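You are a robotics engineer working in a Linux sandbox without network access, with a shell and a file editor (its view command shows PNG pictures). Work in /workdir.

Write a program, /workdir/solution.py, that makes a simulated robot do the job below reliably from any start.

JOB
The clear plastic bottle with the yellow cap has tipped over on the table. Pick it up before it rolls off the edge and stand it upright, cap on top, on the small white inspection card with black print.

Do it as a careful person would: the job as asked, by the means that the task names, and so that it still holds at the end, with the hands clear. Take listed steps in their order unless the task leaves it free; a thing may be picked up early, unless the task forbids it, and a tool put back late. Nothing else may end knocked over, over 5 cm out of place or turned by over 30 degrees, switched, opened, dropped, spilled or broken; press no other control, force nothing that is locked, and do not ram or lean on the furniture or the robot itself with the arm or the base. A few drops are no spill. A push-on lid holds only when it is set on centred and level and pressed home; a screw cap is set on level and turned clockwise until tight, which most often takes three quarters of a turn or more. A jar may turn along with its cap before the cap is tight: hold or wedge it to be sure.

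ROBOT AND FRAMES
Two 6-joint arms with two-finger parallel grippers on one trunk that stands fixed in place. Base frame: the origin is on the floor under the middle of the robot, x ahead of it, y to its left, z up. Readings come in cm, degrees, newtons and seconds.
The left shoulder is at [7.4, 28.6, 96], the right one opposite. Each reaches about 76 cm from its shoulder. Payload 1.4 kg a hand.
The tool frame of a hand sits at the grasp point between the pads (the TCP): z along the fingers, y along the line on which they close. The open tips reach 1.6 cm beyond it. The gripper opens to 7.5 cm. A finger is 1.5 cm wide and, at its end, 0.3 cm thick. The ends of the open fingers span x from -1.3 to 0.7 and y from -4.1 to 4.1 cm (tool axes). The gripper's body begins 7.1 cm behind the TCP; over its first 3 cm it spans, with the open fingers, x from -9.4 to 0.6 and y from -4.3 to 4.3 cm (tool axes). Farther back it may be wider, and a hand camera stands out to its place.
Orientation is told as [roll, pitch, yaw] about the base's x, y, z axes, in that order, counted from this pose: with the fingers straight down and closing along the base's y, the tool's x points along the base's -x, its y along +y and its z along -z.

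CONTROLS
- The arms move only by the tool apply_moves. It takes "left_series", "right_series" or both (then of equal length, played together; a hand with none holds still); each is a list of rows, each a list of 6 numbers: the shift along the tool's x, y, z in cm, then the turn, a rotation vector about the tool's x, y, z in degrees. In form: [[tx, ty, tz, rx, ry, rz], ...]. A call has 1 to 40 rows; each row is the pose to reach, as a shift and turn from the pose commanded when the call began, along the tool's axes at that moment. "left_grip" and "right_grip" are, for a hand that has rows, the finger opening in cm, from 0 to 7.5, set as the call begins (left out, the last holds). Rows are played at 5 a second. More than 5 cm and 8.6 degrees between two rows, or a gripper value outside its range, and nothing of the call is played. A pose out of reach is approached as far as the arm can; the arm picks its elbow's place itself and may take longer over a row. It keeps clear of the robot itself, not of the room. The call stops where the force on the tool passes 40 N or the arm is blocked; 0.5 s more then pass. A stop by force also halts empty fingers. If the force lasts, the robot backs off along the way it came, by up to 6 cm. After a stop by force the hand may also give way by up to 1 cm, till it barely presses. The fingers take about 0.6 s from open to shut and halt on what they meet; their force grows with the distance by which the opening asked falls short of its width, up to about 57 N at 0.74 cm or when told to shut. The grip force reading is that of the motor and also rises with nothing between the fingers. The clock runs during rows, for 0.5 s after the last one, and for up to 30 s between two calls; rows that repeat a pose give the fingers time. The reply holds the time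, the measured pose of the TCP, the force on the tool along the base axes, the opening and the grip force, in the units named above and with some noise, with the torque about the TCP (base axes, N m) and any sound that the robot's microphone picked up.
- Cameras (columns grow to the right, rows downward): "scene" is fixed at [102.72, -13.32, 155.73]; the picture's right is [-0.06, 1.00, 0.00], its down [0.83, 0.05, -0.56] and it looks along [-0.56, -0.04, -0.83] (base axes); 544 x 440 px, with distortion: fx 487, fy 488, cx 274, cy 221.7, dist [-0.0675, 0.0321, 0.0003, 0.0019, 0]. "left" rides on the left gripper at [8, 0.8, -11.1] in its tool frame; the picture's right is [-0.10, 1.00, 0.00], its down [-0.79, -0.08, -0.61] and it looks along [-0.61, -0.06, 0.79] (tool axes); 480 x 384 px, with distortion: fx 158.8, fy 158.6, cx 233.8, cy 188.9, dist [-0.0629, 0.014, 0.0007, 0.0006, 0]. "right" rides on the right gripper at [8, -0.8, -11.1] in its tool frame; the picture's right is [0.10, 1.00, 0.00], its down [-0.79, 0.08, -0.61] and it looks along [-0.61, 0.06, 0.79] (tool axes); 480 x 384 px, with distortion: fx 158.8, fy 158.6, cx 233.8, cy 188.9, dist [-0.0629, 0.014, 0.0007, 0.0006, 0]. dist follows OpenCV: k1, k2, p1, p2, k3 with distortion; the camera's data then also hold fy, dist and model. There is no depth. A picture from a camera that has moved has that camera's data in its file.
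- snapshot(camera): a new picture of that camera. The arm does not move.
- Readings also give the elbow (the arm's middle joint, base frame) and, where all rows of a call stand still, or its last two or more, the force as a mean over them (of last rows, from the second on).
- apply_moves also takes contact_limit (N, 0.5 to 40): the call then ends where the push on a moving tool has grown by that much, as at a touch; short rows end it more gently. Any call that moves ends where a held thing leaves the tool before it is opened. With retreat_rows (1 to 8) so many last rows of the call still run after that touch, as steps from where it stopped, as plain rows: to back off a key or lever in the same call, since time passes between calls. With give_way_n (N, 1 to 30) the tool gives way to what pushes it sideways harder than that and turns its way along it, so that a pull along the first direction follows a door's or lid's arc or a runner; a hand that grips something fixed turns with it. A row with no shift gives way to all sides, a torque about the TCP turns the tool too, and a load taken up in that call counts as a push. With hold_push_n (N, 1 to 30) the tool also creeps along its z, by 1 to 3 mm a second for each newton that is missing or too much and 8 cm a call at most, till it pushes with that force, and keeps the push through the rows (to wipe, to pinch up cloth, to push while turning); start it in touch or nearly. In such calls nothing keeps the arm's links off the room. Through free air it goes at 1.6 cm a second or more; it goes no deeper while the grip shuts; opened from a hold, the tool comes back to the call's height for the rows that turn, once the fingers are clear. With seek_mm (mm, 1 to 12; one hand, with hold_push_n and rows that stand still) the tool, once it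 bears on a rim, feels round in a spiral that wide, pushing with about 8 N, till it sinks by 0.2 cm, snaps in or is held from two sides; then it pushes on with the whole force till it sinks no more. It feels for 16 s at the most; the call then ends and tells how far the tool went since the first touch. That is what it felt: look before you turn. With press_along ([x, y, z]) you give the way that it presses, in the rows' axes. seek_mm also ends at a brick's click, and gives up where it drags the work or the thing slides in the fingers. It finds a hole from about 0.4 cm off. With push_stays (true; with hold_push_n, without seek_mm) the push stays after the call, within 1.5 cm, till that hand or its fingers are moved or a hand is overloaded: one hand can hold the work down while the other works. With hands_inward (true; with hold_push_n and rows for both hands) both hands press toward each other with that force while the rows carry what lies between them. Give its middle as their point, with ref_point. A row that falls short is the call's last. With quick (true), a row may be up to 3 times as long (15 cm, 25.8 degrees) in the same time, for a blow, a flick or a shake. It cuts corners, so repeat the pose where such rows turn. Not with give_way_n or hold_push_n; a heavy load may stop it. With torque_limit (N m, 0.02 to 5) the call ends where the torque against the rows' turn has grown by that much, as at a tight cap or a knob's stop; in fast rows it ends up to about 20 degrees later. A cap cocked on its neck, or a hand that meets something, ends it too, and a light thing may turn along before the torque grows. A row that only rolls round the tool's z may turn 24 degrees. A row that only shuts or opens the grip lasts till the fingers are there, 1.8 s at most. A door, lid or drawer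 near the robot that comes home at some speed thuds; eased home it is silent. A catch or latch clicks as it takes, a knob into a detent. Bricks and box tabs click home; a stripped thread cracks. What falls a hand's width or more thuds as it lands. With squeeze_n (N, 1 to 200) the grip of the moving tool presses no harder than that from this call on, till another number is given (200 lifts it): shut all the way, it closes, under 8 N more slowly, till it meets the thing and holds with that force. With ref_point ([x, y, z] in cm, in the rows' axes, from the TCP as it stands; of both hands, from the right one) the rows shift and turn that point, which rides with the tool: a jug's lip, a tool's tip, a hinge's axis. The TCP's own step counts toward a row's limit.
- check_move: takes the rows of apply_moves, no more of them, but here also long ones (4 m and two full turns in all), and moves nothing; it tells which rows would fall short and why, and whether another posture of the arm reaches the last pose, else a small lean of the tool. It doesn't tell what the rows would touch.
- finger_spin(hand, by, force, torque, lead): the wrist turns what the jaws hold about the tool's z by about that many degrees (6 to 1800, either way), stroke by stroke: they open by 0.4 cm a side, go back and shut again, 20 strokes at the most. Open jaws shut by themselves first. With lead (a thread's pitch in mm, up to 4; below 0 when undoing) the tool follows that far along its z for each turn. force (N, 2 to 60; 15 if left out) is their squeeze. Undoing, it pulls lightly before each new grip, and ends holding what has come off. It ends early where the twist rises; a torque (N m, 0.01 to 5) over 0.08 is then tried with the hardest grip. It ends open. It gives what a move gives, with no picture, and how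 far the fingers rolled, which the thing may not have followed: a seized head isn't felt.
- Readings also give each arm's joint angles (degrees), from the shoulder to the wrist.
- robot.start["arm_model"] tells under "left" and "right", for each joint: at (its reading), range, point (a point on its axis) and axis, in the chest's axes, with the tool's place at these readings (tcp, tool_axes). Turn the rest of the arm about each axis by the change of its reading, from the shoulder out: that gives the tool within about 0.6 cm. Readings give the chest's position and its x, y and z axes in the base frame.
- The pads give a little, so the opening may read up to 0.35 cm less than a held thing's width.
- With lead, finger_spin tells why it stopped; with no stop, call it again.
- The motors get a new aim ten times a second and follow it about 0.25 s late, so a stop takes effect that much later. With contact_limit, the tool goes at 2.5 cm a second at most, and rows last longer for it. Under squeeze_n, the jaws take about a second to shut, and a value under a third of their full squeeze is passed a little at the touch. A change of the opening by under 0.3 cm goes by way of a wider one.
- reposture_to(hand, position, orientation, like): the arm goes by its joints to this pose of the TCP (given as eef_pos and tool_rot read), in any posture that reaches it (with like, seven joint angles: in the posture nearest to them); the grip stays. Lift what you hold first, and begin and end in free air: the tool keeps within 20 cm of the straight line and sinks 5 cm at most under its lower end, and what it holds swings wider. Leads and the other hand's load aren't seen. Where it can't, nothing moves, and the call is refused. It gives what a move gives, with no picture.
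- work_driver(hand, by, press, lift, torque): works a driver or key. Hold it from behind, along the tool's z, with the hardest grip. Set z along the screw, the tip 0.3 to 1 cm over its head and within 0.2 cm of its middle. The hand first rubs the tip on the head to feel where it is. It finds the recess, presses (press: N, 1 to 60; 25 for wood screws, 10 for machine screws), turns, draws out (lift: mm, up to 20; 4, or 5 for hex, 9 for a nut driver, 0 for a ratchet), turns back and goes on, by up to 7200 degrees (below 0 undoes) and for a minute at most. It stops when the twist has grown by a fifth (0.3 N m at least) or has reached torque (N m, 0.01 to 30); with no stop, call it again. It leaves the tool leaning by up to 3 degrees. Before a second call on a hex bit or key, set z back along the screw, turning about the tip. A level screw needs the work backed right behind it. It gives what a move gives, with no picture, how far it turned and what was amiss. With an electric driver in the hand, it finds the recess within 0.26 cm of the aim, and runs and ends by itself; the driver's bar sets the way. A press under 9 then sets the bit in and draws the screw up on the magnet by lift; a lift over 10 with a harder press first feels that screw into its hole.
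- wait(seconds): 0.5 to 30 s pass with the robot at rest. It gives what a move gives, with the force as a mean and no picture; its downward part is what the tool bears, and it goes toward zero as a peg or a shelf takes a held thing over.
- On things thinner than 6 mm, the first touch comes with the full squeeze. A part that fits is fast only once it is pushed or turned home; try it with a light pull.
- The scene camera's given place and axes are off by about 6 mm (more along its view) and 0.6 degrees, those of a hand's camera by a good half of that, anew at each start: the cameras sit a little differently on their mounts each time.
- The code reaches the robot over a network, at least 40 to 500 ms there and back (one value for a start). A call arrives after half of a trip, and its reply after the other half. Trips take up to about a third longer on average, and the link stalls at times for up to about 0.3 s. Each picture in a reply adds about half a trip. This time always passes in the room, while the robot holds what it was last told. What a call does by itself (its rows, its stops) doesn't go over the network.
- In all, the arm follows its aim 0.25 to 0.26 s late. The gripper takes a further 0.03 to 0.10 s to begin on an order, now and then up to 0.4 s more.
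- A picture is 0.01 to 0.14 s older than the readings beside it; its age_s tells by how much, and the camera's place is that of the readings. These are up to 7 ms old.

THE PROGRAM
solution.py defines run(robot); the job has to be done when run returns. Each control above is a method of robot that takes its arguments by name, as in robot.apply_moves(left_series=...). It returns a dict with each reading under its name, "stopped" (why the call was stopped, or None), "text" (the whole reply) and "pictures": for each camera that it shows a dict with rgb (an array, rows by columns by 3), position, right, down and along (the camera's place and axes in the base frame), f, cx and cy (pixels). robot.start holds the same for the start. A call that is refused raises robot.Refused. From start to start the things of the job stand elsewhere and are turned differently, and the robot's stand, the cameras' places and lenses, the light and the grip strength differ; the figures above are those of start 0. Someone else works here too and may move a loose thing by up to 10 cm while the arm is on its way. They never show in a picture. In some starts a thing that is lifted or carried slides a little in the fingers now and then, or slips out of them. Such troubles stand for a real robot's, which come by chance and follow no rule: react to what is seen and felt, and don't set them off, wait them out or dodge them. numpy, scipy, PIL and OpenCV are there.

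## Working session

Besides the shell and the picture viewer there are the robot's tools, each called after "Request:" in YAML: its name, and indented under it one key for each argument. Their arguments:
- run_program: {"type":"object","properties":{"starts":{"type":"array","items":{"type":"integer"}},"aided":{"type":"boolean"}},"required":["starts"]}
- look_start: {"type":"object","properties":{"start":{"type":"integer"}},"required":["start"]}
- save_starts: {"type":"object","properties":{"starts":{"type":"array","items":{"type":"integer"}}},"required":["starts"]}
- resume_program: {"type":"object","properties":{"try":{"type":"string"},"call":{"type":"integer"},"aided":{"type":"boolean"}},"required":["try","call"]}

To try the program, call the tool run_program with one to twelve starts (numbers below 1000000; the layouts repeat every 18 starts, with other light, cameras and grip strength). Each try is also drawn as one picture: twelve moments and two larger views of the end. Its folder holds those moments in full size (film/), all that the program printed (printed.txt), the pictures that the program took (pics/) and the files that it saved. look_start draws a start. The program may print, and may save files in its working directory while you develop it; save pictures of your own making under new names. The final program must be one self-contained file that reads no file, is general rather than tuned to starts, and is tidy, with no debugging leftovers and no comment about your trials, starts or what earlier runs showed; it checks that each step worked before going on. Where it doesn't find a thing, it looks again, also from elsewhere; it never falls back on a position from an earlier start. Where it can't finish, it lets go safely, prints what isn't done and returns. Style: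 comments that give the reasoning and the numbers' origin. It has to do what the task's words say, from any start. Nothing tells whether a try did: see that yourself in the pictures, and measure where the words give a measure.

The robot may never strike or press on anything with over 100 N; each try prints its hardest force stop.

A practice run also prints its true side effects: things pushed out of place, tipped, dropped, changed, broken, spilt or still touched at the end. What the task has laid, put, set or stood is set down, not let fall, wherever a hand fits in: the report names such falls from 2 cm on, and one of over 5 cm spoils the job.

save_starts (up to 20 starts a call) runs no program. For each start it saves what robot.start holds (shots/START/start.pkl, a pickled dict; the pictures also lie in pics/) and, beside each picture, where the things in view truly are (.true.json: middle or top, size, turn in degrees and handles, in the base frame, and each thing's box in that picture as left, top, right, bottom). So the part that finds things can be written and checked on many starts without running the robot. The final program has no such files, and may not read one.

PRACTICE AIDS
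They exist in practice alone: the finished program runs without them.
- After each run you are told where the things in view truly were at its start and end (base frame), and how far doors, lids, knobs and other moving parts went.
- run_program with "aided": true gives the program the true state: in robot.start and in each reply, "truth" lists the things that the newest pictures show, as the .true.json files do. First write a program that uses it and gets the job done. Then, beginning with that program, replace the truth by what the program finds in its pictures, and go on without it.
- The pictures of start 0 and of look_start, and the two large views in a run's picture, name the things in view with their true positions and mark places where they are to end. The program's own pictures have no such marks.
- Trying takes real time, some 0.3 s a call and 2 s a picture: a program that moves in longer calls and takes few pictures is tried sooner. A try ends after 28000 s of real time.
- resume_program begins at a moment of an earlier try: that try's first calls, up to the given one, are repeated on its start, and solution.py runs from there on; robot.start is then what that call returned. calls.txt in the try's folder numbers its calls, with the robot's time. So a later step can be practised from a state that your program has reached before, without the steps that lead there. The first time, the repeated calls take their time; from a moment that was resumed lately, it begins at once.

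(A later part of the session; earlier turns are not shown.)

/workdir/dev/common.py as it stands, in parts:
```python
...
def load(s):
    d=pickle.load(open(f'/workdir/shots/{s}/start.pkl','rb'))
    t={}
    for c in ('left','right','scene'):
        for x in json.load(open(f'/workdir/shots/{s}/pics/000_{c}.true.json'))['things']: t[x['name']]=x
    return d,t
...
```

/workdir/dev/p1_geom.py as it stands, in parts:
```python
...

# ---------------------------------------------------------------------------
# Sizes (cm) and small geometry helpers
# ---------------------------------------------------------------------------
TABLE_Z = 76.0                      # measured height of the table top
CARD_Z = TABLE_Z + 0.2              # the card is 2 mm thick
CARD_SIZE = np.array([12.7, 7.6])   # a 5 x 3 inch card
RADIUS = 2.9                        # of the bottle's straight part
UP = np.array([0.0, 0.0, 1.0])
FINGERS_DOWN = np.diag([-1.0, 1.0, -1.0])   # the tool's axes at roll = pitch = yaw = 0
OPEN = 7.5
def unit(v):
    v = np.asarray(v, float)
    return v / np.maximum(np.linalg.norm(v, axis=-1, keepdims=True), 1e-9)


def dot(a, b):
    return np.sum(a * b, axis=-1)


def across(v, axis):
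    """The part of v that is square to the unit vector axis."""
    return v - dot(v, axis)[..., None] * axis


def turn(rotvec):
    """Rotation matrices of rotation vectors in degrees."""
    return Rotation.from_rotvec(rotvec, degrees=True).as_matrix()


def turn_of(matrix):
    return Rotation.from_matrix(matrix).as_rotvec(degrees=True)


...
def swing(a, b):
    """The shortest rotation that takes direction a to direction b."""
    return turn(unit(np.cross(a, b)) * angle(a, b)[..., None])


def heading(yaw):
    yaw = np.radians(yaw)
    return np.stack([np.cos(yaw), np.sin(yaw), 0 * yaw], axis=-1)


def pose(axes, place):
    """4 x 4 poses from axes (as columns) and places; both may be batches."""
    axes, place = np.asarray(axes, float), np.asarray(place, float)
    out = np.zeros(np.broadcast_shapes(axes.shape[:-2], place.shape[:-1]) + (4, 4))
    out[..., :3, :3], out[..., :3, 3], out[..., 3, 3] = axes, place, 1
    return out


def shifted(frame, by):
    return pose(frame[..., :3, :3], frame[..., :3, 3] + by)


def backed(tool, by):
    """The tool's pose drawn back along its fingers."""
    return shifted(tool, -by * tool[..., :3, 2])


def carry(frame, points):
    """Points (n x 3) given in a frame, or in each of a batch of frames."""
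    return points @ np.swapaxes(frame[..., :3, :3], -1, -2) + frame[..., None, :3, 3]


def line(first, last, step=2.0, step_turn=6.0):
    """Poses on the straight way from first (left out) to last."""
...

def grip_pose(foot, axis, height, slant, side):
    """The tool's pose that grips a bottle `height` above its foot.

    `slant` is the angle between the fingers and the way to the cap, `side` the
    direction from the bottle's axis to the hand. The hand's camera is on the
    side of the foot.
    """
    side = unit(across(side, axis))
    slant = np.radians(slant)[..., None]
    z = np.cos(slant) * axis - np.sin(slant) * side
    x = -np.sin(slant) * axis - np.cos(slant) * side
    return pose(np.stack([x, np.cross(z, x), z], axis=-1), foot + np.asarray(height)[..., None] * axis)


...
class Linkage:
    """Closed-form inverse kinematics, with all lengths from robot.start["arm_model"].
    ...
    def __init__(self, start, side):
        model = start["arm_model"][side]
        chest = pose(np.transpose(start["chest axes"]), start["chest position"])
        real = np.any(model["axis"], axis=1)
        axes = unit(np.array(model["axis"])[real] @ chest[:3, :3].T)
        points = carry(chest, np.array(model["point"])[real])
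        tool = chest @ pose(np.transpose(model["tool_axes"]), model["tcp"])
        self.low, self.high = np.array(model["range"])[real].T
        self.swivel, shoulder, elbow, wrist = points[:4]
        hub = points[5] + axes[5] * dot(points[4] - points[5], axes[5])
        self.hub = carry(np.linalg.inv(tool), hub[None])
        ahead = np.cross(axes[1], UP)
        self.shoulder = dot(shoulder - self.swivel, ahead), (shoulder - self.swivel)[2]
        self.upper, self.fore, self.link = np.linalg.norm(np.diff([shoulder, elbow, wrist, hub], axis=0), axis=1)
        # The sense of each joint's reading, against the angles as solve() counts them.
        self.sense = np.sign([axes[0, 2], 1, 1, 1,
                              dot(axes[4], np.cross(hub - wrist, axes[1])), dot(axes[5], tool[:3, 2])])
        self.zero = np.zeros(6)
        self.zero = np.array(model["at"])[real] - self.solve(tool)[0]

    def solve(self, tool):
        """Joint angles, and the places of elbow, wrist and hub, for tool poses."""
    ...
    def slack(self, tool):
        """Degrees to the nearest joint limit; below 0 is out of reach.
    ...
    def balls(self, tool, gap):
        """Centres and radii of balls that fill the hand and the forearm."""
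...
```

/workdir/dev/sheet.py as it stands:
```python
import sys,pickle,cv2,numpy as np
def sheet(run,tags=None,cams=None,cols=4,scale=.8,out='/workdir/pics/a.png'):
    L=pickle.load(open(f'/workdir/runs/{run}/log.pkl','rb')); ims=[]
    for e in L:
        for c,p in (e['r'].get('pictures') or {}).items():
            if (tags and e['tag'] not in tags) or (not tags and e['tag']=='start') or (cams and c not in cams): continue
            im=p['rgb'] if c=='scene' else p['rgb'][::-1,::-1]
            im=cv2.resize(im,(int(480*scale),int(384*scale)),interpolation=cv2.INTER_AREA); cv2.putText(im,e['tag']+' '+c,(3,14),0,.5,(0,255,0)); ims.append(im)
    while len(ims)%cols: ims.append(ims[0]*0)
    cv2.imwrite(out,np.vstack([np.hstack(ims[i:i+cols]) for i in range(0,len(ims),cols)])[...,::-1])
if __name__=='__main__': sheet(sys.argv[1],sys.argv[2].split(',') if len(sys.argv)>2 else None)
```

```bash
cd /workdir/dev; python3 - <<'E'
s=open('p1_geom.py').read()
s=s.replace('''        self.zero = np.array(model["at"])[real] - self.solve(tool)[0]
''','''        self.rest = np.array(model["at"])[real], axes, points, tool
        self.zero = self.rest[0] - self.solve(tool)[0]

    def tool_at(self, joints):
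        """Tool poses for rows of joint angles."""
        at, axes, points, tool = self.rest
        for i in reversed(range(6)):
            spin = turn((joints[..., i, None] - at[i]) * axes[i])
            tool = pose(spin, points[i] - spin @ points[i]) @ tool
        return tool
''')
s=s.replace('''tool = chest @ pose(np.transpose(model["tool_axes"]), model["tcp"])''','''tool = chest @ pose(turn(turn_of(np.transpose(model["tool_axes"]))), model["tcp"])''')
i=s.index('def grip_pose'); j=s.index('# ---------------------------------------------------------------------------\n# Reach')
s=s[:i]+'''class Bottle:
    """The middle of a bottle's foot and the direction from there to its cap; may be a batch."""

    def __init__(self, foot, axis):
        self.foot, self.axis = np.broadcast_arrays(np.asarray(foot, float), unit(axis))

    def __getitem__(self, index):
        return Bottle(self.foot[index], self.axis[index])

    def at(self, height):
        return self.foot + np.asarray(height)[..., None] * self.axis

    def moved(self, frame):
        axes = frame[..., :3, :3]
        return Bottle(dot(axes, self.foot[..., None, :]) + frame[..., :3, 3], dot(axes, self.axis[..., None, :]))

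    def lowest(self):
        """Height of the lowest point: it is on the rim of the foot, the shoulder or the cap."""
        level = np.hypot(self.axis[..., 0], self.axis[..., 1])
        rims = (0.0, RADIUS), (SHOULDER, RADIUS), (LENGTH, CAP_RADIUS)
        return np.min([self.at(height)[..., 2] - radius * level for height, radius in rims], axis=0)

    def grip(self, height, slant, side):
        """The tool's pose that grips `height` above the foot.

        `slant` is the angle between the fingers and the way to the cap, `side`
        the direction from the axis to the hand. The hand's camera is then on
        the side of the foot; a slant below 0 rolls it to the side of the cap.
        """
        side = unit(across(side, self.axis))
        slant = np.radians(slant)[..., None]
        z = np.cos(slant) * self.axis - np.abs(np.sin(slant)) * side
        x = -np.sin(slant) * self.axis - np.sign(slant) * np.cos(slant) * side
        return pose(np.stack([x, np.cross(z, x), z], axis=-1), self.at(height))


'''+s[j:]
s=s.replace('''RADIUS = 2.9                        # of the bottle's straight part
''','''RADIUS, SHOULDER = 2.9, 9.7         # the bottle is straight from its foot up to its shoulder,
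NECK_RADIUS, NECK = 1.45, 15.4      # tapers from there to its neck,
CAP_RADIUS, LENGTH = 1.65, 17.9     # and is yellow from the neck to its top
''')
open('p1_geom.py','w').write(s)
E
cat > p2_arm.py <<'E'


# ---------------------------------------------------------------------------
# Moving an arm
# ---------------------------------------------------------------------------
# The soft joints trail their command by their friction, against the way they
# last went, and hang a little under their weight (degrees, measured per joint).
FRICTION = np.array([0.28, 1.05, 0.75, 1.1, 0.6, 0.35])
SAG = np.array([0.0, 0.2, 0.25, 0.4, 0.0, 0.0])
HEADROOM = 3.0          # over the table: a pen's thickness and what the arm may stray
MAX_ROWS = 40


class Setback(Exception):
    """A step did not work; the job is taken up again from a fresh look."""


class Arm:
    """One arm: its readings, what it was last told, and what it holds."""

    def __init__(self, robot, side, readings):
        self.robot, self.side, self.readings = robot, side, readings
        self.outward = 1.0 if side == "left" else -1.0
        self.linkage = Linkage(robot.start, side)
        self.aim = self.tool        # rows count from the commanded pose, so it is kept track of
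        self.load = None            # the held bottle, in the tool's frame

    @property
    def tool(self):
        spin = Rotation.from_euler("xyz", self.readings[self.side + "_tool_rot"], degrees=True)
        return pose(spin.as_matrix() @ FINGERS_DOWN, self.readings[self.side + "_eef_pos"])

    @property
    def gap(self):
        return self.readings[self.side + "_finger_gap"]

    def holds(self):
        """Shut fingers that are held wider apart than 2 cm have the bottle between them."""
        return 2.0 < self.gap < OPEN - 0.5

    def send(self, aims, grip=None, **options):
        """Play commanded poses; raises Setback if the call is stopped or the load is gone."""
        for first in range(0, len(aims), MAX_ROWS):
            part = aims[first:first + MAX_ROWS]
            steps = np.linalg.inv(self.aim) @ part
            options[self.side + "_series"] = np.c_[steps[:, :3, 3], turn_of(steps[:, :3, :3])].tolist()
            if grip is not None:
                options[self.side + "_grip"] = grip
            reply = self.robot.apply_moves(**options)
            self.readings.update(reply)
            self.aim = self.tool if reply["stopped"] else part[-1]
            if self.load is not None and not self.holds():
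                self.load = None
                raise Setback("the bottle slipped out of the %s hand" % self.side)
            if reply["stopped"]:
                raise Setback(reply["stopped"])

    def follow(self, path):
        """Go along poses, leading each joint by what it would trail."""
        joints = self.linkage.solve(np.concatenate([self.tool[None], path]))[0]
        lead = np.clip((self.linkage.solve(self.aim)[0] - joints[0] + SAG) / FRICTION, -1, 1)
        aims = [self.aim]
        for before, now in zip(joints, joints[1:]):
            # The lead changes sides over 0.3 degrees of travel, so that idle joints do not chatter.
            lead = np.clip(lead + (now - before) / 0.15, -1, 1)
            aims.extend(line(aims[-1], self.linkage.tool_at(now + lead * FRICTION - SAG), 4.5, 8.0))
        self.send(np.array(aims[1:]))

    def move(self, goal, step=1.0, within=0.5):
        """Go straight to a pose, and correct what the readings say is left over."""
        for _ in range(3):
            self.follow(line(self.tool, goal, step, 3.0 * step))
            if self.off(goal) < within:
                return
            step = 0.5
        if self.off(goal) > within + 1.0:
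            raise Setback("the %s hand did not get where it was sent" % self.side)

    def off(self, goal):
        return np.linalg.norm(goal[:3, 3] - self.tool[:3, 3])

    def headroom(self, tools, load=None):
        """Height over the table of the lowest part of the arm and its load."""
        centres, radii = self.linkage.balls(tools, OPEN)
        lowest = (centres[..., 2] - radii).min(axis=-1)
        if load is not None:
            lowest = np.minimum(lowest, load.moved(tools).lowest())
        return lowest - TABLE_Z

    def way(self, first, last, load=None, step=2.0):
        """The straight way, raised wherever it would come near the table and drawn in where it is too far."""
        path = np.concatenate([first[None], line(first, last, step, 2.5 * step)])
        path = shifted(path, np.maximum(HEADROOM - self.headroom(path, load), 0)[:, None] * UP)
        for _ in range(12):
            far = self.linkage.solve(path)[0][:, 2] < self.linkage.low[2] + 18
            path = shifted(path, 0.5 * far[:, None] * unit(across(self.linkage.swivel - path[:, :3, 3], UP)))
        return np.concatenate([line(first, path[0], 1.0), path[1:], line(path[-1], last, 1.0)])

    def travel(self, goal, within=1.0):
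        self.follow(self.way(self.tool, goal, self.load, 3.0 if self.load is None else 2.0))
        if self.off(goal) > within:
            self.move(goal, within=within)

    def shut(self, bottle):
        """Grip the bottle and tell whether it is there; 35 N holds it level by its foot without crushing it."""
        self.send(np.array([self.aim] * 3), grip=0.0, squeeze_n=35)
        if self.holds():
            # The flat pads set the axis into the plane midway between them.
            seen = bottle.moved(np.linalg.inv(self.tool))
            self.load = Bottle(seen.foot * [1, 0, 1], seen.axis * [1, 0, 1])
        return self.load is not None

    def open(self):
        self.load = None
        self.send(np.array([self.aim] * 2), grip=OPEN)
E
cat > logwrap.py <<'E'


import pickle, traceback
np.set_printoptions(precision=1,suppress=True,linewidth=170)
class Spy:
    def __init__(s,robot):
        s._r=robot; s.start=robot.start; s.Refused=robot.Refused; s.log=[]; s.tag='start'; s.rd=dict(robot.start); s.truth={}; s.note(robot.start,'start',{})
    def note(s,r,name,kw):
        s.rd.update({k:v for k,v in r.items() if k!='pictures'})
        s.fresh={t['name']:t for t in r.get('truth') or []}; s.truth.update(s.fresh)
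        st=[f.name for f in traceback.extract_stack()]; st=st[st.index('run')+1:-2] if 'run' in st else st
        tool={h:pose(Rotation.from_euler('xyz',s.rd[h+'_tool_rot'],degrees=True).as_matrix()@FINGERS_DOWN,s.rd[h+'_eef_pos']) for h in('left','right')}
        s.log.append(dict(tag=s.tag,name=name,kw=dict(kw),r=r,truth=s.fresh,tool=tool,stack=st,time=s.rd['time_s'],gap={h:s.rd[h+'_finger_gap'] for h in tool}))
    def __getattr__(s,n):
        def f(**kw):
            r=getattr(s._r,n)(**kw); s.note(r,n,kw); return r
        return f
    def save(s): pickle.dump(s.log,open('log.pkl','wb'))
E
cat > aided2.py <<'E'
def run(robot):
    robot=Spy(robot); A=np.array; rd=dict(robot.start); L=Arm(robot,'left',rd); R=Arm(robot,'right',rd)
    def tag(t): robot.tag=t
    def snap(*c):
        for x in c: robot.snapshot(camera=x)
    def bottle():
        b=robot.truth['cleaner bottle']; c=A(b['centre'])
        if 'bottle cap' in robot.fresh: u=unit(A(robot.fresh['bottle cap']['centre'])-c)
        elif R.load is not None: u=R.load.moved(R.tool).axis
        elif L.load is not None: u=L.load.moved(L.tool).axis
        else: u=heading(b['yaw']+90)
        return Bottle(c-8.8*u,u)
    try:
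        def plan():
            b=bottle()
            for a in range(35,70,2):
                for lean in (0,6,12):
                    G=b.grip(3.,90.-a,turn(-lean*b.axis)@UP)
                    if L.linkage.slack(G)>10: return G,90-a
            raise Setback('no grasp')
        G,th=plan()
        tag('look'); L.travel(shifted(backed(G,11),[0,0,6])); snap('left','scene')
        G,th=plan()
        tag('pre'); L.move(shifted(backed(G,6),[0,0,1.5]),2); snap('left')
        G,th=plan()
        tag('in'); L.move(G)
        tag('grip'); L.shut(bottle())
        u=heading(-60.)*np.cos(.35)+UP*np.sin(.35); B=Bottle(A([66,0,86.5])-7.8*u,u)
        GL=B.grip(3.,th,UP); GL=shifted(GL,UP*max(0,3-L.headroom(GL)))
        tag('lift'); L.move(shifted(G,[-1,0,3.5]),within=1)
        tag('offer'); L.travel(GL)
        def recv():
            b=bottle(); return b.grip(7.8,115.,turn(78*b.axis)@UP)
        tag('rlook'); R.travel(shifted(backed(recv(),10),[0,0,1])); snap('right','scene')
        tag('rpre'); R.move(backed(recv(),5.5),1.5); snap('right')
        tag('rin'); R.move(recv())
        tag('rgrip'); R.shut(bottle())
        tag('lopen'); L.open(); tag('lout'); L.move(backed(L.tool,7),1.5,1)
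        tag('lpark'); L.travel(pose(turn([0,0,-25])@turn([0,-25,0])@FINGERS_DOWN,[50,25,103]))
        def place(z):
            c=A(robot.truth['inspection card']['centre']); b=bottle(); M=R.tool
            S=swing(b.axis,UP); z_=S@M[:3,2]; d=c-R.linkage.swivel
            S=turn(UP*np.degrees(np.arctan2(d[1],d[0])-np.arctan2(z_[1],z_[0])))@S
            return pose(S@M[:3,:3],A([c[0],c[1],CARD_Z+z])+S@(M[:3,3]-b.foot))
        tag('over'); R.travel(place(3.5)); snap('right','left','scene')
        tag('low'); R.move(place(1.),.7,.3); snap('right')
        tag('down'); T=place(1.)
        for z in (.5,1,1.4): R.follow(line(R.tool,shifted(T,-z*UP),.3))
        tag('ropen'); R.open(); snap('right')
        tag('rout'); R.move(backed(R.tool,12),1,1); snap('right','scene')
    except Setback as e:
        print('SETBACK',robot.tag,e); tag('lost'); robot.wait(seconds=2); snap('scene','left','right'); robot.wait(seconds=5)
    finally: robot.save()
E
cat p1_geom.py p2_arm.py logwrap.py aided2.py > ../solution.py; python3 -c "
import sys; sys.path.insert(0,'..'); import solution"
```

```text
(no output)
```

Request:
run_program:
  starts: [2,4,5,7,9,13,14,16]
  aided: true

```text
start 2: the program ran to its end; ended at 59 s after 38 calls; force stops 0; side effects: none; picture: runs/004_start2/film.png
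truly, at the start (base frame, cm): cleaner bottle middle [72.8, -1.4, 78.8], turned -90.0 degrees; inspection card middle [73.9, -17.5, 76.1], turned -165.0 degrees; pen middle [61.5, -0.7, 76.4], turned -90.0 degrees
truly, at the end (base frame, cm): cleaner bottle middle [73.9, -17.6, 85.0], turned -129.0 degrees; inspection card middle [74.2, -17.4, 76.1], turned -165.0 degrees; bottle cap middle [73.9, -17.6, 93.2], turned -129.0 degrees; pen middle [61.5, -0.7, 76.4], turned -90.0 degrees; foam sheet middle [96.0, -9.5, 76.4], its own corners [[82.6, 10.8, 76.4], [82.5, -29.9, 76.4], [109.5, -29.9, 76.2], [109.4, 10.9, 76.1]], 100% lying open

start 4: the program ran to its end; ended at 63 s after 41 calls; force stops 0; side effects: none; picture: runs/004_start4/film.png
truly, at the start (base frame, cm): cleaner bottle middle [72.8, 0.9, 78.8], turned -90.0 degrees; inspection card middle [71.7, -10.3, 76.1], turned 20.0 degrees; pen middle [61.5, 1.6, 76.4], turned -90.0 degrees
truly, at the end (base frame, cm): cleaner bottle middle [71.7, -10.1, 85.0], turned -120.0 degrees; inspection card middle [71.8, -10.3, 76.1], turned 20.0 degrees; bottle cap middle [71.7, -10.1, 93.2], turned -120.0 degrees; pen middle [61.5, 1.6, 76.4], turned -90.0 degrees; foam sheet middle [96.0, -9.5, 76.4], its own corners [[82.6, 10.8, 76.4], [82.5, -29.9, 76.4], [109.5, -29.9, 76.2], [109.4, 10.9, 76.1]], 100% lying open

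start 5: the program ran to its end; ended at 50 s after 40 calls; force stops 0; side effects: none; picture: runs/004_start5/film.png
truly, at the start (base frame, cm): cleaner bottle middle [67.7, -6.3, 78.8], turned -90.0 degrees; inspection card middle [65.3, -25.1, 76.1], turned -110.0 degrees; pen middle [56.5, -5.6, 76.4], turned -90.0 degrees
truly, at the end (base frame, cm): cleaner bottle middle [65.6, -25.2, 85.0], turned -140.0 degrees; inspection card middle [65.6, -25.1, 76.1], turned -110.0 degrees; bottle cap middle [65.6, -25.2, 93.2], turned -140.0 degrees; pen middle [56.5, -5.6, 76.4], turned -90.0 degrees; foam sheet middle [91.0, -9.5, 76.4], its own corners [[77.6, 10.8, 76.4], [77.5, -29.9, 76.4], [104.5, -29.9, 76.2], [104.4, 10.9, 76.1]], 100% lying open; shoe box lid middle [94.2, 24.8, 99.8], turned -90.0 degrees; packed size 39 shoe box middle [94.4, 25.8, 107.3], turned -90.0 degrees; shoe box middle [94.2, 24.8, 98.3], turned -90.0 degrees

start 7: the program ran to its end; ended at 27 s after 17 calls; force stops 0; side effects: red pen was pushed out of place; picture: runs/004_start7/film.png
truly, at the start (base frame, cm): cleaner bottle middle [72.8, 3.9, 78.8], turned -90.0 degrees; inspection card middle [73.0, -16.4, 76.1], turned 148.0 degrees; pen middle [61.5, 4.6, 76.4], turned -90.0 degrees
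truly, at the end (base frame, cm): cleaner bottle middle [67.9, 1.6, 78.9], turned -122.0 degrees; inspection card middle [73.0, -16.4, 76.1], turned 148.0 degrees; pen middle [58.4, 4.6, 76.5], turned -89.0 degrees; bottle cap middle [74.8, -2.7, 78.9], turned -122.0 degrees; foam sheet middle [96.0, -4.5, 76.4], its own corners [[82.6, 15.8, 76.4], [82.5, -24.9, 76.4], [109.5, -24.9, 76.2], [109.4, 15.9, 76.1]], 100% lying open; shoe box lid middle [99.2, 28.9, 81.9], turned -91.0 degrees; shoe box middle [99.2, 28.9, 80.4], turned -91.0 degrees; shoe box middle [99.4, 29.4, 89.3], turned -90.0 degrees; shoe box lid middle [99.4, 29.4, 90.9], turned -90.0 degrees
SETBACK offer stopped in row 14 (left hand): the held thing left the tool; the commanded pose is now the measured one

start 9: the program ran to its end; ended at 49 s after 38 calls; force stops 0; side effects: none; picture: runs/004_start9/film.png
truly, at the start (base frame, cm): cleaner bottle middle [77.8, 21.9, 78.8], turned -90.0 degrees; inspection card middle [73.7, -14.0, 76.1], turned -161.0 degrees
truly, at the end (base frame, cm): cleaner bottle middle [74.0, -13.9, 85.0], turned -123.0 degrees; inspection card middle [73.9, -14.0, 76.1], turned -161.0 degrees; bottle cap middle [74.0, -13.9, 93.2], turned -123.0 degrees; pen middle [66.5, 22.6, 76.4], turned -90.0 degrees; foam sheet middle [101.0, -9.5, 76.4], its own corners [[87.6, 10.8, 76.4], [87.5, -29.9, 76.4], [114.5, -29.9, 76.2], [114.4, 10.9, 76.1]], 100% lying open

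start 13: the program ran to its end; ended at 56 s after 41 calls; force stops 0; side effects: none; picture: runs/004_start13/film.png
truly, at the start (base frame, cm): cleaner bottle middle [72.8, 0.9, 78.8], turned -90.0 degrees; inspection card middle [74.8, -23.4, 76.1], turned -178.0 degrees; pen middle [61.5, 1.6, 76.4], turned -90.0 degrees
truly, at the end (base frame, cm): cleaner bottle middle [75.0, -23.2, 85.0], turned -136.0 degrees; inspection card middle [74.9, -23.4, 76.1], turned -178.0 degrees; bottle cap middle [75.0, -23.2, 93.2], turned -136.0 degrees; pen middle [61.5, 1.6, 76.4], turned -90.0 degrees; foam sheet middle [96.0, -4.5, 76.4], its own corners [[82.6, 15.8, 76.4], [82.5, -24.9, 76.4], [109.5, -24.9, 76.2], [109.4, 15.9, 76.1]], 100% lying open; tissue sheet middle [96.5, -43.0, 76.1], its own corners [[83.0, -27.0, 76.0], [83.0, -59.0, 76.0], [110.0, -59.0, 76.1], [110.0, -27.0, 76.0]], 100% lying open

start 14: the program ran to its end; ended at 49 s after 38 calls; force stops 0; side effects: none; picture: runs/004_start14/film.png
truly, at the start (base frame, cm): cleaner bottle middle [72.7, 11.9, 78.8], turned -90.0 degrees; inspection card middle [70.1, -11.4, 76.1], turned 32.0 degrees; pen middle [61.5, 12.7, 76.4], turned -90.0 degrees
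truly, at the end (base frame, cm): cleaner bottle middle [70.4, -11.3, 85.0], turned -121.0 degrees; inspection card middle [70.6, -11.3, 76.1], turned 32.0 degrees; bottle cap middle [70.4, -11.3, 93.2], turned -121.0 degrees; pen middle [61.5, 12.7, 76.4], turned -90.0 degrees; foam sheet middle [96.0, -14.5, 76.4], its own corners [[82.6, 5.8, 76.4], [82.5, -34.9, 76.4], [109.5, -34.9, 76.2], [109.4, 5.9, 76.1]], 100% lying open

start 16: the program ran to its end; ended at 62 s after 40 calls; force stops 0; side effects: none; picture: runs/004_start16/film.png
truly, at the start (base frame, cm): cleaner bottle middle [67.8, 24.5, 78.8], turned -90.0 degrees; inspection card middle [58.8, 6.9, 76.1], turned -26.0 degrees; pen middle [56.5, 25.3, 76.4], turned -90.0 degrees
truly, at the end (base frame, cm): cleaner bottle middle [58.9, 7.1, 85.0], turned -114.0 degrees; inspection card middle [59.0, 7.0, 76.1], turned -26.0 degrees; bottle cap middle [58.9, 7.1, 93.2], turned -114.0 degrees; pen middle [56.5, 25.3, 76.4], turned -90.0 degrees; foam sheet middle [91.0, -9.5, 76.4], its own corners [[77.6, 10.8, 76.4], [77.5, -29.9, 76.4], [104.5, -29.9, 76.2], [104.4, 10.9, 76.1]], 100% lying open; shoe box lid middle [94.2, 24.8, 99.8], turned -90.0 degrees; packed size 39 shoe box middle [94.4, 25.8, 107.3], turned -90.0 degrees; shoe box middle [94.2, 24.8, 98.3], turned -90.0 degrees; shoe box lid middle [94.5, 25.8, 108.8], turned -90.0 degrees
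```

```bash
cd /workdir/dev; cat > tl.py <<'E'
import sys,pickle,numpy as np
from p1_geom import *
np.set_printoptions(precision=1,suppress=True,linewidth=170)
L=pickle.load(open(f'/workdir/runs/{sys.argv[1]}/log.pkl','rb'))
a,b=(int(sys.argv[2]),int(sys.argv[3])) if len(sys.argv)>2 else (0,999); last={}
for i,e in enumerate(L):
    t=e['truth']; B=t.get('cleaner bottle'); h='left' if 'left_series' in e['kw'] else 'right'; ch=''
    for n in('pen','inspection card'):
        if n in t:
            if n in last and np.abs(np.subtract(last[n],t[n]['centre'])).max()>.25: ch+=f" {n[-4:]}->{t[n]['centre']}"
            last[n]=t[n]['centre']
    if not a<=i<=b: continue
    nm=e['tag'] if e['tag']!='start' else '/'.join(x for x in e['stack'] if x not in('send','follow','work','attempt','_run','run'))
    if e['name']!='apply_moves': print(i,nm,e['name'],list(e['kw'].values())[:1] if e['name']!='check_move' else '',B and e['name']=='wait' and (B['centre'],B['yaw'],B['tilt']) or '',ch); continue
    print(i,nm,h[0],e['time'],len(e['kw'][h+'_series']),e['tool'][h][:3,3],'gap',e['gap'][h],B and (B['centre'],B['yaw'],B['tilt']),B and carry(np.linalg.inv(e['tool'][h]),np.array([B['centre']]))[0],ch,(e['r']['stopped'] or '')[:70],[v for k,v in e['r'].items() if 'sound' in k or 'heard' in k] or '')
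E
python3 tl.py 004_start7; python3 tl.py 004_start16 | grep -v snapshot; python3 sheet.py 004_start7 look,pre,lost
```

```text
0  start []  
1 look l 3.0 12 [60.4  5.4 93.7] gap 7.47 ([72.8, 3.9, 78.8], -90.0, 91) [ 1.   1.8 19.3]   
2 look l 4.0 2 [59.4  5.8 92.3] gap 7.47 ([72.8, 3.9, 78.8], -90.0, 91) [-1.6  0.9 19.1]   
3 look snapshot ['left']  
4 look snapshot ['scene']  
5 pre l 6.2 5 [63.4  4.5 85.4] gap 7.47 ([72.8, 3.9, 78.8], -90.0, 91) [-2.2  0.8 11.3]   
6 pre l 7.3 2 [63.1  4.7 85. ] gap 7.47 ([72.8, 3.9, 78.8], -90.0, 91) [-2.9  0.3 11.2]   
7 pre snapshot ['left']  
8 in l 9.9 8 [67.2  3.8 79.2] gap 7.47 ([72.8, 3.9, 78.8], -90.0, 91) [-3.9  0.1  4.1]   
9 grip l 11.8 3 [67.1  3.9 78.7] gap 5.7 ([72.9, 3.6, 78.8], -89.0, 91) [-4.3 -0.3  3.8]   
10 lift l 13.2 4 [65.2  4.  81.2] gap 5.7 ([71.1, 4.0, 81.0], -89.0, 93) [-4.3 -0.1  4. ]   
11 lift l 14.5 3 [66.2  3.8 82.6] gap 5.7 ([72.0, 3.6, 82.7], -89.0, 90) [-4.3 -0.3  3.9]   
12 offer l 17.8 15 [64.5  3.9 85.1] gap 2.14 ([67.9, 1.6, 78.9], -122.0, 90) [3.5 1.5 6.3]  pen->[58.4, 4.6, 76.5] stopped in row 14 (left hand): the held thing left the tool; the comma 
13 lost wait [2] ([67.9, 1.6, 78.9], -122.0, 90) 
14 lost snapshot ['scene']  
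15 lost snapshot ['left']  
16 lost snapshot ['right']  
17 lost wait [5] ([67.9, 1.6, 78.9], -122.0, 90) 
0  start []  
1 look l 2.5 9 [56.3 24.7 94.2] gap 7.48 ([67.8, 24.5, 78.8], -90.0, 91) [-0.1 -0.3 19.2]   
4 pre l 5.3 5 [59.4 24.2 85.7] gap 7.48 ([67.8, 24.5, 78.8], -90.0, 91) [-2.8  0.2 10.5]   
5 pre l 6.6 2 [58.4 24.3 85.1] gap 7.48 ([67.8, 24.5, 78.8], -90.0, 91) [-4.3  0.1 10.5]   
7 in l 9.7 8 [62.5 24.5 79.2] gap 7.48 ([67.8, 24.5, 78.8], -90.0, 91) [-4.1 -0.1  3.4]   
8 in l 10.9 2 [62.2 24.4 79. ] gap 7.48 ([67.8, 24.5, 78.8], -90.0, 91) [-4.5  0.   3.4]   
9 grip l 13.0 3 [62.1 24.4 79.1] gap 5.61 ([67.8, 24.5, 78.8], -89.0, 91) [-4.5  0.   3.4]   
10 lift l 15.2 4 [60.  24.5 81.5] gap 5.56 ([65.5, 24.5, 80.3], -94.0, 99) [-4.1 -0.   3.9]   
11 lift l 16.7 3 [61.2 24.4 82.6] gap 5.56 ([66.7, 24.4, 81.6], -93.0, 96) [-4.  -0.1  4. ]   
12 offer l 20.5 15 [63.1  4.  83.8] gap 5.56 ([66.0, -1.2, 84.6], -148.0, 79) [-4.2 -0.1  4.3]   
13 offer l 21.8 2 [63.8  4.  84.6] gap 5.56 ([66.5, -1.5, 85.5], -148.0, 78) [-4.3 -0.5  4.5]   
14 rlook r 25.6 15 [60.3 -8.1 89.6] gap 7.49 ([66.5, -1.5, 85.5], -148.0, 78) [-0.4 -1.8  9.8]   
17 rpre r 28.2 4 [62.8 -4.6 87. ] gap 7.49 ([66.5, -1.5, 85.6], -148.0, 78) [-0.9 -0.1  4.9]   
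19 rin r 30.8 6 [66.1 -0.5 85.7] gap 7.49 ([66.5, -1.5, 85.6], -148.0, 78) [-0.9 -0.3 -0.5]   
20 rgrip r 33.0 3 [66.2 -0.5 85.3] gap 5.7 ([66.6, -1.5, 85.7], -148.0, 78) [-0.9  0.1 -0.6]   
21 lopen l 34.4 2 [64.3  3.9 85.4] gap 7.44 ([66.6, -1.5, 85.6], -148.0, 78) [-3.4 -0.7  4.7]   
22 lout l 36.2 5 [61.4  9.  89.6] gap 7.44 ([66.6, -1.5, 85.6], -148.0, 78) [-3.2 -0.8 11.9]   
23 lpark l 39.1 10 [ 50.1  25.2 103.2] gap 7.44 ([66.6, -1.4, 85.6], -148.0, 78) [-16.3 -17.3  27. ]   
24 over r 43.7 19 [58.5  6.7 86.5] gap 5.7 ([58.1, 6.7, 87.8], -114.0, 4) [-1.   0.3 -0.9]   
25 over r 45.0 2 [58.9  6.8 87.1] gap 5.7 ([58.3, 7.0, 88.4], -113.0, 3) [-1.   0.5 -0.9]   
29 low r 48.3 5 [59.1  6.4 83.6] gap 5.7 ([58.6, 6.5, 85.1], -114.0, 1) [-1.2  0.4 -1. ]   
30 low r 49.7 3 [59.3  6.6 84.1] gap 5.7 ([58.7, 6.7, 85.4], -114.0, 1) [-1.   0.5 -0.9]   
31 low r 51.0 2 [59.4  6.7 84.2] gap 5.7 ([58.8, 6.6, 85.5], -114.0, 1) [-1.   0.2 -1. ]   
33 down r 52.8 2 [59.3  7.2 83.7] gap 5.7 ([58.9, 7.0, 85.2], -114.0, 0) [-1.2  0.1 -1. ]   
34 down r 53.8 1 [59.4  6.9 83.6] gap 5.7 ([58.8, 7.0, 85.0], -114.0, 0) [-1.1  0.4 -1. ]   
35 down r 55.1 2 [59.3  7.1 83.5] gap 5.7 ([58.9, 7.0, 85.0], -114.0, 1) [-1.2  0.2 -1. ]   
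36 ropen r 56.9 2 [59.4  7.1 83.6] gap 7.48 ([58.9, 7.1, 85.0], -114.0, 0) [-1.2  0.3 -0.9]   
38 rout r 60.9 13 [50.6  0.9 89. ] gap 7.48 ([58.9, 7.1, 85.0], -114.0, 0) [-0.1  0.3 11.2]   
```

View /workdir/pics/a.png

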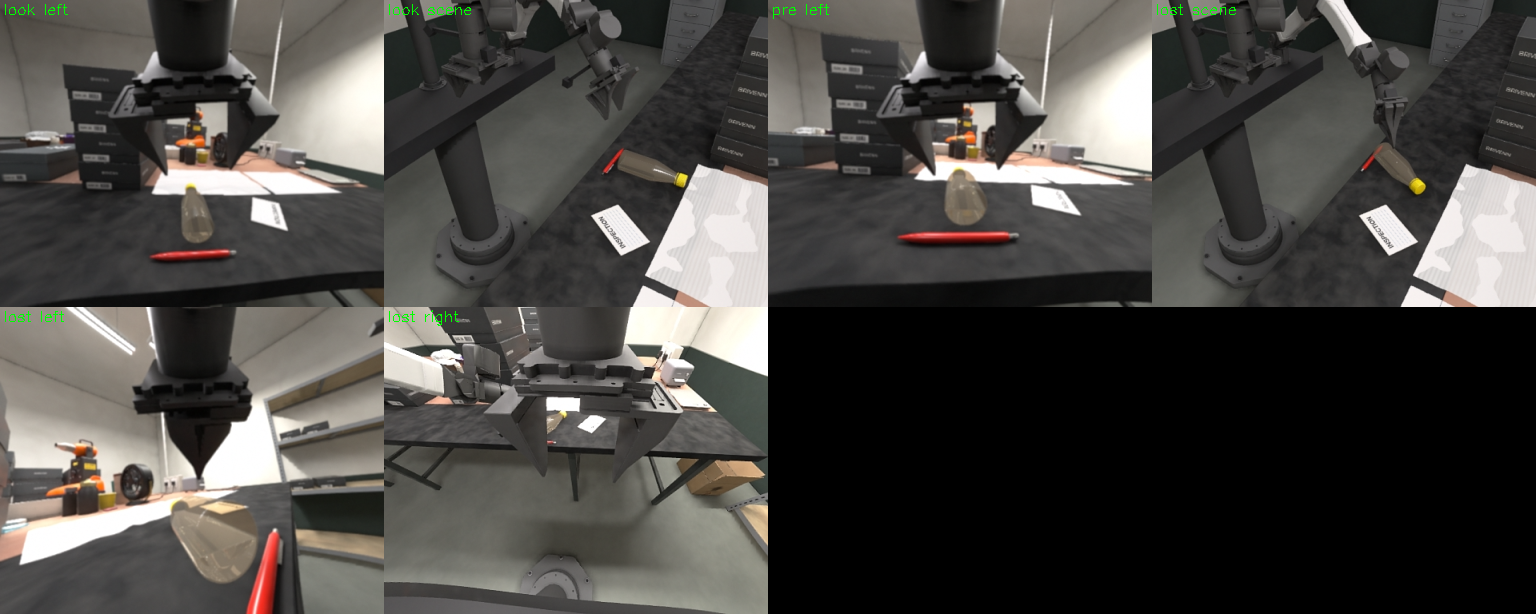

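```bash
cd /workdir/dev; cat > fr.py <<'E'
import sys,pickle,glob,numpy as np
from p1_geom import *
np.set_printoptions(precision=2,suppress=True,linewidth=170)
def moves(pat):
    D=[]
    for f in sorted(glob.glob(f'/workdir/runs/{pat}/log.pkl')):
        L=pickle.load(open(f,'rb')); K={h:Linkage(L[0]['r'],h) for h in('left','right')}; aim=dict(L[0]['tool'])
        for p,e in zip(L,L[1:]):
            for h in aim:
                if e['name']=='apply_moves' and h+'_series' in e['kw']:
                    r=np.array(e['kw'][h+'_series']); P=np.concatenate([aim[h][None],aim[h]@pose(turn(r[:,3:]),r[:,:3])]); aim[h]=e['tool'][h] if e['r']['stopped'] else P[-1]
                    if e['r']['stopped']: continue
                    D.append(dict(f=f.split('/')[-2],h=h,tag=e['tag'],stack=e['stack'],qa=K[h].solve(P)[0],q0=K[h].solve(p['tool'][h])[0],q=K[h].solve(e['tool'][h])[0],qr=np.array(e['r'][h+'_joint angles'])[[0,1,3,4,5,6]],gap=e['gap'][h],K=K[h]))
    return D
if __name__=='__main__':
    D=moves(sys.argv[1])
    for d in D:
        if d['f'].endswith(sys.argv[2]): print(f"{d['tag']:6}",d['h'][0],len(d['qa']),'moved',(d['q']-d['q0']).round(1),'last',(d['qa'][-1]-d['qa'][-2]).round(1),'dq',(d['q']-d['qa'][-1]).round(1))
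    import matplotlib; 
E
python3 fr.py '004_*' start16 2>&1 | tail -28; python3 - <<'E'
from fr import *
D=moves('004_*')
for f in sorted(set(d['f'] for d in D)):
  for h in('left','right'):
    s=''
    for j in range(6):
        for sg in(1,-1):
            v=[d['q'][j]-d['qa'][-1][j] for d in D if d['f']==f and d['h']==h and sg*(d['q'][j]-d['q0'][j])>.5 and sg*(d['qa'][-1][j]-d['qa'][-2][j])>.1 and d['tag']!='down']
            s+=f' {np.mean(v):5.2f}~{np.std(v):3.1f}' if v else ' '*10
        s+=' |'
    print(f[-2:],h[0],s)
E
```

```text
in     l 3 moved [ 0.1  0.3 -0.8  1.7 -0.  -0.1] last [ 0.2  0.1 -0.1  0.7  0.   0.1] dq [-0.  -0.7  0.4 -0.4 -0.2  0.1]
grip   l 4 moved [ 0.1 -0.  -0.   0.2  0.2  0.1] last [0. 0. 0. 0. 0. 0.] dq [ 0.  -0.8  0.4 -0.3  0.   0.2]
lift   l 5 moved [ 0.  -5.7  3.9  3.9 -0.5 -0. ] last [ 0.  -1.4  0.5  0.9 -0.1  0.1] dq [-0.1  1.2  0.9 -0.   0.1 -0.3]
lift   l 4 moved [ 0.2  0.  -1.9 -0.5  0.8  0.5] last [ 0.1  0.2 -0.5 -0.2  0.1  0.1] dq [-0.1  1.1  0.5  1.7 -0.2 -0. ]
offer  l 16 moved [ 11.1  12.  -17.1  -4.9 -37.8 -33.9] last [ 0.  0.  0.  0. -0.  0.] dq [-0.1 -0.4  1.3  0.7  0.8  0.4]
offer  l 3 moved [-0.3  0.  -0.9 -0.9 -0.1 -0.1] last [-0.2 -0.2 -0.2 -0.7 -0.1 -0. ] dq [0.1 1.7 0.4 2.  0.7 0.2]
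rlook  r 16 moved [ -35.9   32.2    8.3 -110.9  -40.9   25.9] last [ 0.  0. -0.  0.  0.  0.] dq [ 0.2 -0.8  0.3  0.6  0.4 -0.3]
rpre   r 5 moved [  3.6   8.6 -11.3   3.    3.6   0.8] last [ 0.8  2.2 -3.   1.   0.9  0.2] dq [-0.1 -0.8  0.7 -0.9 -0.6 -0.3]
rin    r 7 moved [  3.4  10.5 -18.5   7.1   3.2   1.8] last [ 0.5  2.  -3.5  1.4  0.5  0.3] dq [-0.2 -1.1  0.8 -0.4 -0.4 -0.6]
rgrip  r 4 moved [ 0.   0.5 -0.6  0.7  0.5  0.2] last [0. 0. 0. 0. 0. 0.] dq [-0.1 -0.6  0.2  0.3  0.1 -0.4]
lopen  l 3 moved [ 0.  -0.3 -0.1 -1.2  0.  -0. ] last [0. 0. 0. 0. 0. 0.] dq [0.1 1.3 0.4 0.6 0.7 0.2]
lout   l 6 moved [ -4.5 -13.9  15.7   0.2  -3.5  -3.8] last [-0.9 -2.5  2.5  0.9 -0.7 -0.8] dq [ 0.1  1.  -0.6 -0.4  0.3  0.1]
lpark  l 11 moved [ -7.9 -18.2 -14.6  55.1  29.   13.6] last [0. 0. 0. 0. 0. 0.] dq [ 0.1 -0.6  0.1 -0.1 -0.4 -0.3]
over   r 20 moved [ 19.8 -18.7  16.2   9.5  33.6 -73. ] last [ 0. -0.  0. -0.  0.  0.] dq [-0.1  1.7  0.1  1.8 -0.3  0.4]
over   r 3 moved [-0.3 -0.1 -0.7 -0.1 -0.8 -0.1] last [-0.3 -0.2 -0.3 -0.2 -0.3 -0. ] dq [0.2 1.6 0.9 1.7 0.1 0.4]
low    r 6 moved [-0.4  3.9  3.  -8.5  0.1  0.5] last [-0.1  0.9  0.5 -2.2  0.1  0.2] dq [ 0.2 -0.4  0.1  1.8 -0.  -0.4]
low    r 4 moved [ 0.  -0.2 -0.4 -0.  -0.1  0.1] last [ 0.1 -0.2 -0.2 -0.1 -0.   0. ] dq [-0.   1.6  1.2  1.8 -0.1 -0.3]
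low    r 3 moved [ 0.2  0.1 -0.2 -0.   0.4  0.2] last [ 0.1 -0.2 -0.1 -0.1  0.3 -0.1] dq [-0.1  1.6  0.9  1.8 -0.2  0. ]
down   r 3 moved [ 0.3  1.  -0.7 -0.3 -0.1  0.7] last [ 0.1  1.1 -0.2 -0.2 -0.2  0.3] dq [-0.1 -0.2  0.6  1.7  0.1 -0.3]
down   r 2 moved [-0.3  0.1  0.6 -1.   0.   0. ] last [-0.4  0.1  1.6 -0.7  0.3 -0.3] dq [-0.  -0.3 -0.4  1.4 -0.2  0.1]
down   r 3 moved [ 0.2  0.2  0.  -0.6  0.  -0.1] last [ 0.2  0.2 -0.2 -0.2  0.1 -0.2] dq [-0.1 -1.1  0.1  1.3 -0.3  0.4]
ropen  r 3 moved [-0.1 -0.  -0.   0.1 -0.1  0. ] last [0. 0. 0. 0. 0. 0.] dq [-0.2 -1.1  0.   1.4 -0.4  0.4]
rout   r 14 moved [ -0.1 -25.9  34.4  -9.9  -0.1  -0.1] last [-0.  -1.9  2.2 -0.3 -0.1 -0. ] dq [ 0.   0.7 -0.6  0.8  0.1  0.3]
Traceback (most recent call last):
  File "/workdir/dev/fr.py", line 19, in <module>
    import matplotlib;
    ^^^^^^^^^^^^^^^^^
ModuleNotFoundError: No module named 'matplotlib'
13 l  -0.15~0.0  0.25~0.1 | -1.64~0.7  1.05~0.0 |  0.37~0.7  1.19~0.4 | -0.08~0.4  0.67~0.5 | -0.34~0.0  0.22~0.0 |            0.39~0.0 |
13 r  -0.17~0.0           | -0.77~0.3  1.15~0.0 | -0.22~0.3  0.64~0.2 | -0.25~0.1  1.25~0.8 | -0.07~0.1  0.13~0.1 | -0.28~0.0  0.39~0.0 |
14 l             0.29~0.0 | -1.22~0.2  1.37~0.6 | -0.34~0.0  1.62~0.0 |  0.17~1.0  1.30~0.8 |            0.50~0.1 | -0.43~0.0  0.13~0.0 |
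14 r  -0.18~0.1           | -0.69~0.2  0.85~0.0 | -0.16~0.4  0.75~0.1 | -0.56~0.0  1.26~0.6 | -0.19~0.2  0.36~0.0 | -0.15~0.2  0.40~0.0 |
16 l             0.11~0.0 | -0.82~0.2  1.12~0.1 |  0.02~0.7  0.70~0.3 | -0.33~0.2  0.71~0.9 | -0.24~0.0  0.21~0.1 |            0.15~0.0 |
16 r  -0.16~0.0           | -0.75~0.3  0.70~0.0 | -0.26~0.3  0.83~0.1 | -0.66~0.3  1.33~0.5 | -0.47~0.1  0.15~0.0 | -0.45~0.2           |
t2 l  -0.16~0.0  0.16~0.1 | -1.36~0.3  1.28~0.3 |  0.45~0.5  1.48~0.6 | -0.20~1.2  1.05~0.8 | -0.49~0.0  0.28~0.1 | -0.16~0.0  0.41~0.1 |
t2 r  -0.24~0.0  0.28~0.0 | -0.67~0.3  0.89~0.0 | -0.42~0.2  0.82~0.1 | -0.71~0.1  1.22~0.4 | -0.42~0.0  0.39~0.0 | -0.53~0.1           |
t4 l             0.22~0.1 | -0.61~0.4  1.37~0.5 |  1.02~0.9  0.53~0.5 | -0.00~0.6  0.75~1.2 | -0.48~0.2  0.15~0.1 |            0.34~0.1 |
t4 r  -0.28~0.0           | -0.69~0.3  0.87~0.0 | -0.46~0.2  0.76~0.1 | -0.78~0.1  1.38~0.7 | -0.43~0.1  0.23~0.0 | -0.22~0.2           |
t5 l  -0.09~0.0  0.17~0.1 | -0.90~0.3  1.51~0.6 | -0.46~0.2  0.62~0.5 |  0.12~0.7  1.26~1.0 | -0.44~0.1  0.39~0.0 | -0.11~0.0  0.16~0.2 |
t5 r  -0.27~0.1           | -0.59~0.1  0.72~0.0 | -0.25~0.1  0.57~0.1 | -0.03~0.3  2.43~0.0 | -0.21~0.1  0.17~0.0 | -0.28~0.1           |
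t7 l  -0.14~0.0  0.09~0.0 | -0.63~0.7  1.78~0.0 |  0.01~0.1 -0.53~1.2 |  0.23~0.7  0.20~0.0 | -0.60~0.0  0.04~0.0 | -0.11~0.0           |
t7 r                      |                     |                     |                     |                     |                     |
t9 l             0.21~0.0 | -1.15~0.3  1.04~0.1 |  0.23~0.8  0.87~0.7 | -0.80~0.5  0.16~0.0 |  0.03~0.0  0.44~0.0 | -0.16~0.0  0.01~0.0 |
t9 r  -0.17~0.1  0.23~0.0 | -0.80~0.1  0.86~0.0 | -0.44~0.0  0.83~0.4 |  0.23~0.7  1.06~0.2 | -0.07~0.2  0.17~0.0 | -0.20~0.0           |
```

```bash
cd /workdir/dev; sed -i 's/    import matplotlib; //' fr.py; python3 - <<'E'
from fr import *
D=moves('004_*')
for d in D:
    if d['f'][-2:] in('t7','16','13') and d['tag'] in('look','pre'): print(d['f'][-2:],f"{d['tag']:6}",d['h'][0],len(d['qa']),'moved',(d['q']-d['q0']).round(1),'last3',(d['qa'][-1]-d['qa'][-3]).round(1),'dq',(d['q']-d['qa'][-1]).round(1),'rd',np.abs(d['qr']-d['q']).max().round(1))
E
```

```text
13 look   l 20 moved [ 53.9  38.9 -36.5 -49.3  11.6  53.8] last3 [ 1.7  5.  -6.5 -1.   1.8  1. ] dq [-0.3 -0.9  0.3  0.3 -0.5 -0.3] rd 0.1
13 look   l 3 moved [ 0.1  0.4  1.1  1.6 -0.   0. ] last3 [-0.   0.   1.5  2.2 -0.4 -0.3] dq [-0.2 -0.5 -0.1 -0.3 -0.2  0.1] rd 0.2
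13 pre    l 6 moved [ -1.   12.1  -4.3 -11.7   0.4  -0.8] last3 [-0.3  5.4 -2.8 -3.6  0.2 -0.3] dq [ 0.2 -1.1  1.1  0.2 -0.2  0.3] rd 0.0
13 pre    l 3 moved [ 0.2  0.3 -0.7  1.8 -0.5 -0. ] last3 [ 0.3  0.  -0.   2.2 -1.1  0.1] dq [ 0.1 -0.8  0.5 -0.2  0.4  0.3] rd 0.1
16 look   l 10 moved [ -2.5  12.4  -6.4 -43.    3.7  -3.7] last3 [-0.3  2.2 -0.4 -7.   0.3 -0.6] dq [ 0.  -0.7  0.4  0.7 -0.3  0.3] rd 0.1
16 pre    l 6 moved [  0.1  11.8   0.7 -12.2   0.2   0.7] last3 [-0.   5.1 -2.  -3.8 -0.2  0.2] dq [ 0.2 -0.6  0.5  0.1  0.3 -0.1] rd 0.1
16 pre    l 3 moved [-0.2 -0.2  0.8  1.6 -0.6 -0.4] last3 [-0.2 -1.9  1.5  2.2 -0.6 -0.7] dq [ 0.3  1.  -0.2 -0.5  0.2  0.2] rd 0.1
t7 look   l 13 moved [ -7.9  27.  -24.8 -45.7   8.   -6.5] last3 [-0.5  3.7 -3.3 -4.6  0.5 -0.5] dq [ 0.4 -0.8  0.1  0.4 -0.1  0.1] rd 0.1
t7 look   l 3 moved [-0.3 -0.   1.5  1.6 -1.1  0.2] last3 [ 0.  -0.7  1.5  2.2 -1.2  0.7] dq [ 0.1 -0.1  0.1 -0.2 -0.  -0.4] rd 0.1
t7 pre    l 6 moved [ -0.   11.3  -2.5 -12.6   1.7   0.5] last3 [-0.   5.2 -2.2 -4.   0.7  0.2] dq [ 0.1 -1.3  1.2  0.2 -0.6 -0.2] rd 0.1
t7 pre    l 3 moved [ 0.1  0.3 -0.3  1.3  0.4 -0.1] last3 [ 0.   0.  -0.   2.2 -0.1 -0.5] dq [ 0.2 -1.1  0.9 -0.7 -0.1  0.2] rd 0.1
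```

```bash
cd /workdir/dev; cat > fr2.py <<'E'
from fr import *
D=[d for p in sys.argv[1:] for d in moves(p) if d['tag'] not in('down','grip','rgrip','lopen','ropen') and not set(d['stack'])&{'shut','open','touch_down'}]
def sim(d,j,p):
    q=d['q0'][j]; c=p[1]+p[2]*(d['gap']<7)
    for a in d['qa'][1:,j]: q=min(max(q,a+c-abs(p[0])),a+c+abs(p[0]))
    return q
P=[]
for j in range(6):
    r=optimize.least_squares(lambda p:[sim(d,j,p)-d['q'][j] for d in D],[.5,0,0],loss='soft_l1',f_scale=.3); P.append(r.x); print(j,r.x,np.std(r.fun).round(2))
E=np.array([(d['K'].tool_at(np.array([sim(d,j,P[j]) for j in range(6)]))-d['K'].tool_at(d['q']))[:3,3] for d in D])
ld=np.array([d['gap']<7 for d in D]); print(E[ld].std(0),E[~ld].std(0),np.abs(E[ld]).max(0),np.abs(E[~ld]).max(0))
E
python3 fr2.py '004_*'
```

```text
0 [ 0.18 -0.    0.01] 0.1
1 [0.96 0.04 0.65] 0.3
2 [0.5  0.14 0.33] 0.56
3 [ 0.47 -0.04  1.49] 0.39
4 [ 0.32 -0.01  0.11] 0.23
5 [ 0.26 -0.02  0.03] 0.14
[0.17 0.11 0.3 ] [0.12 0.1  0.32] [0.5  0.26 0.88] [0.44 0.45 1.96]
```

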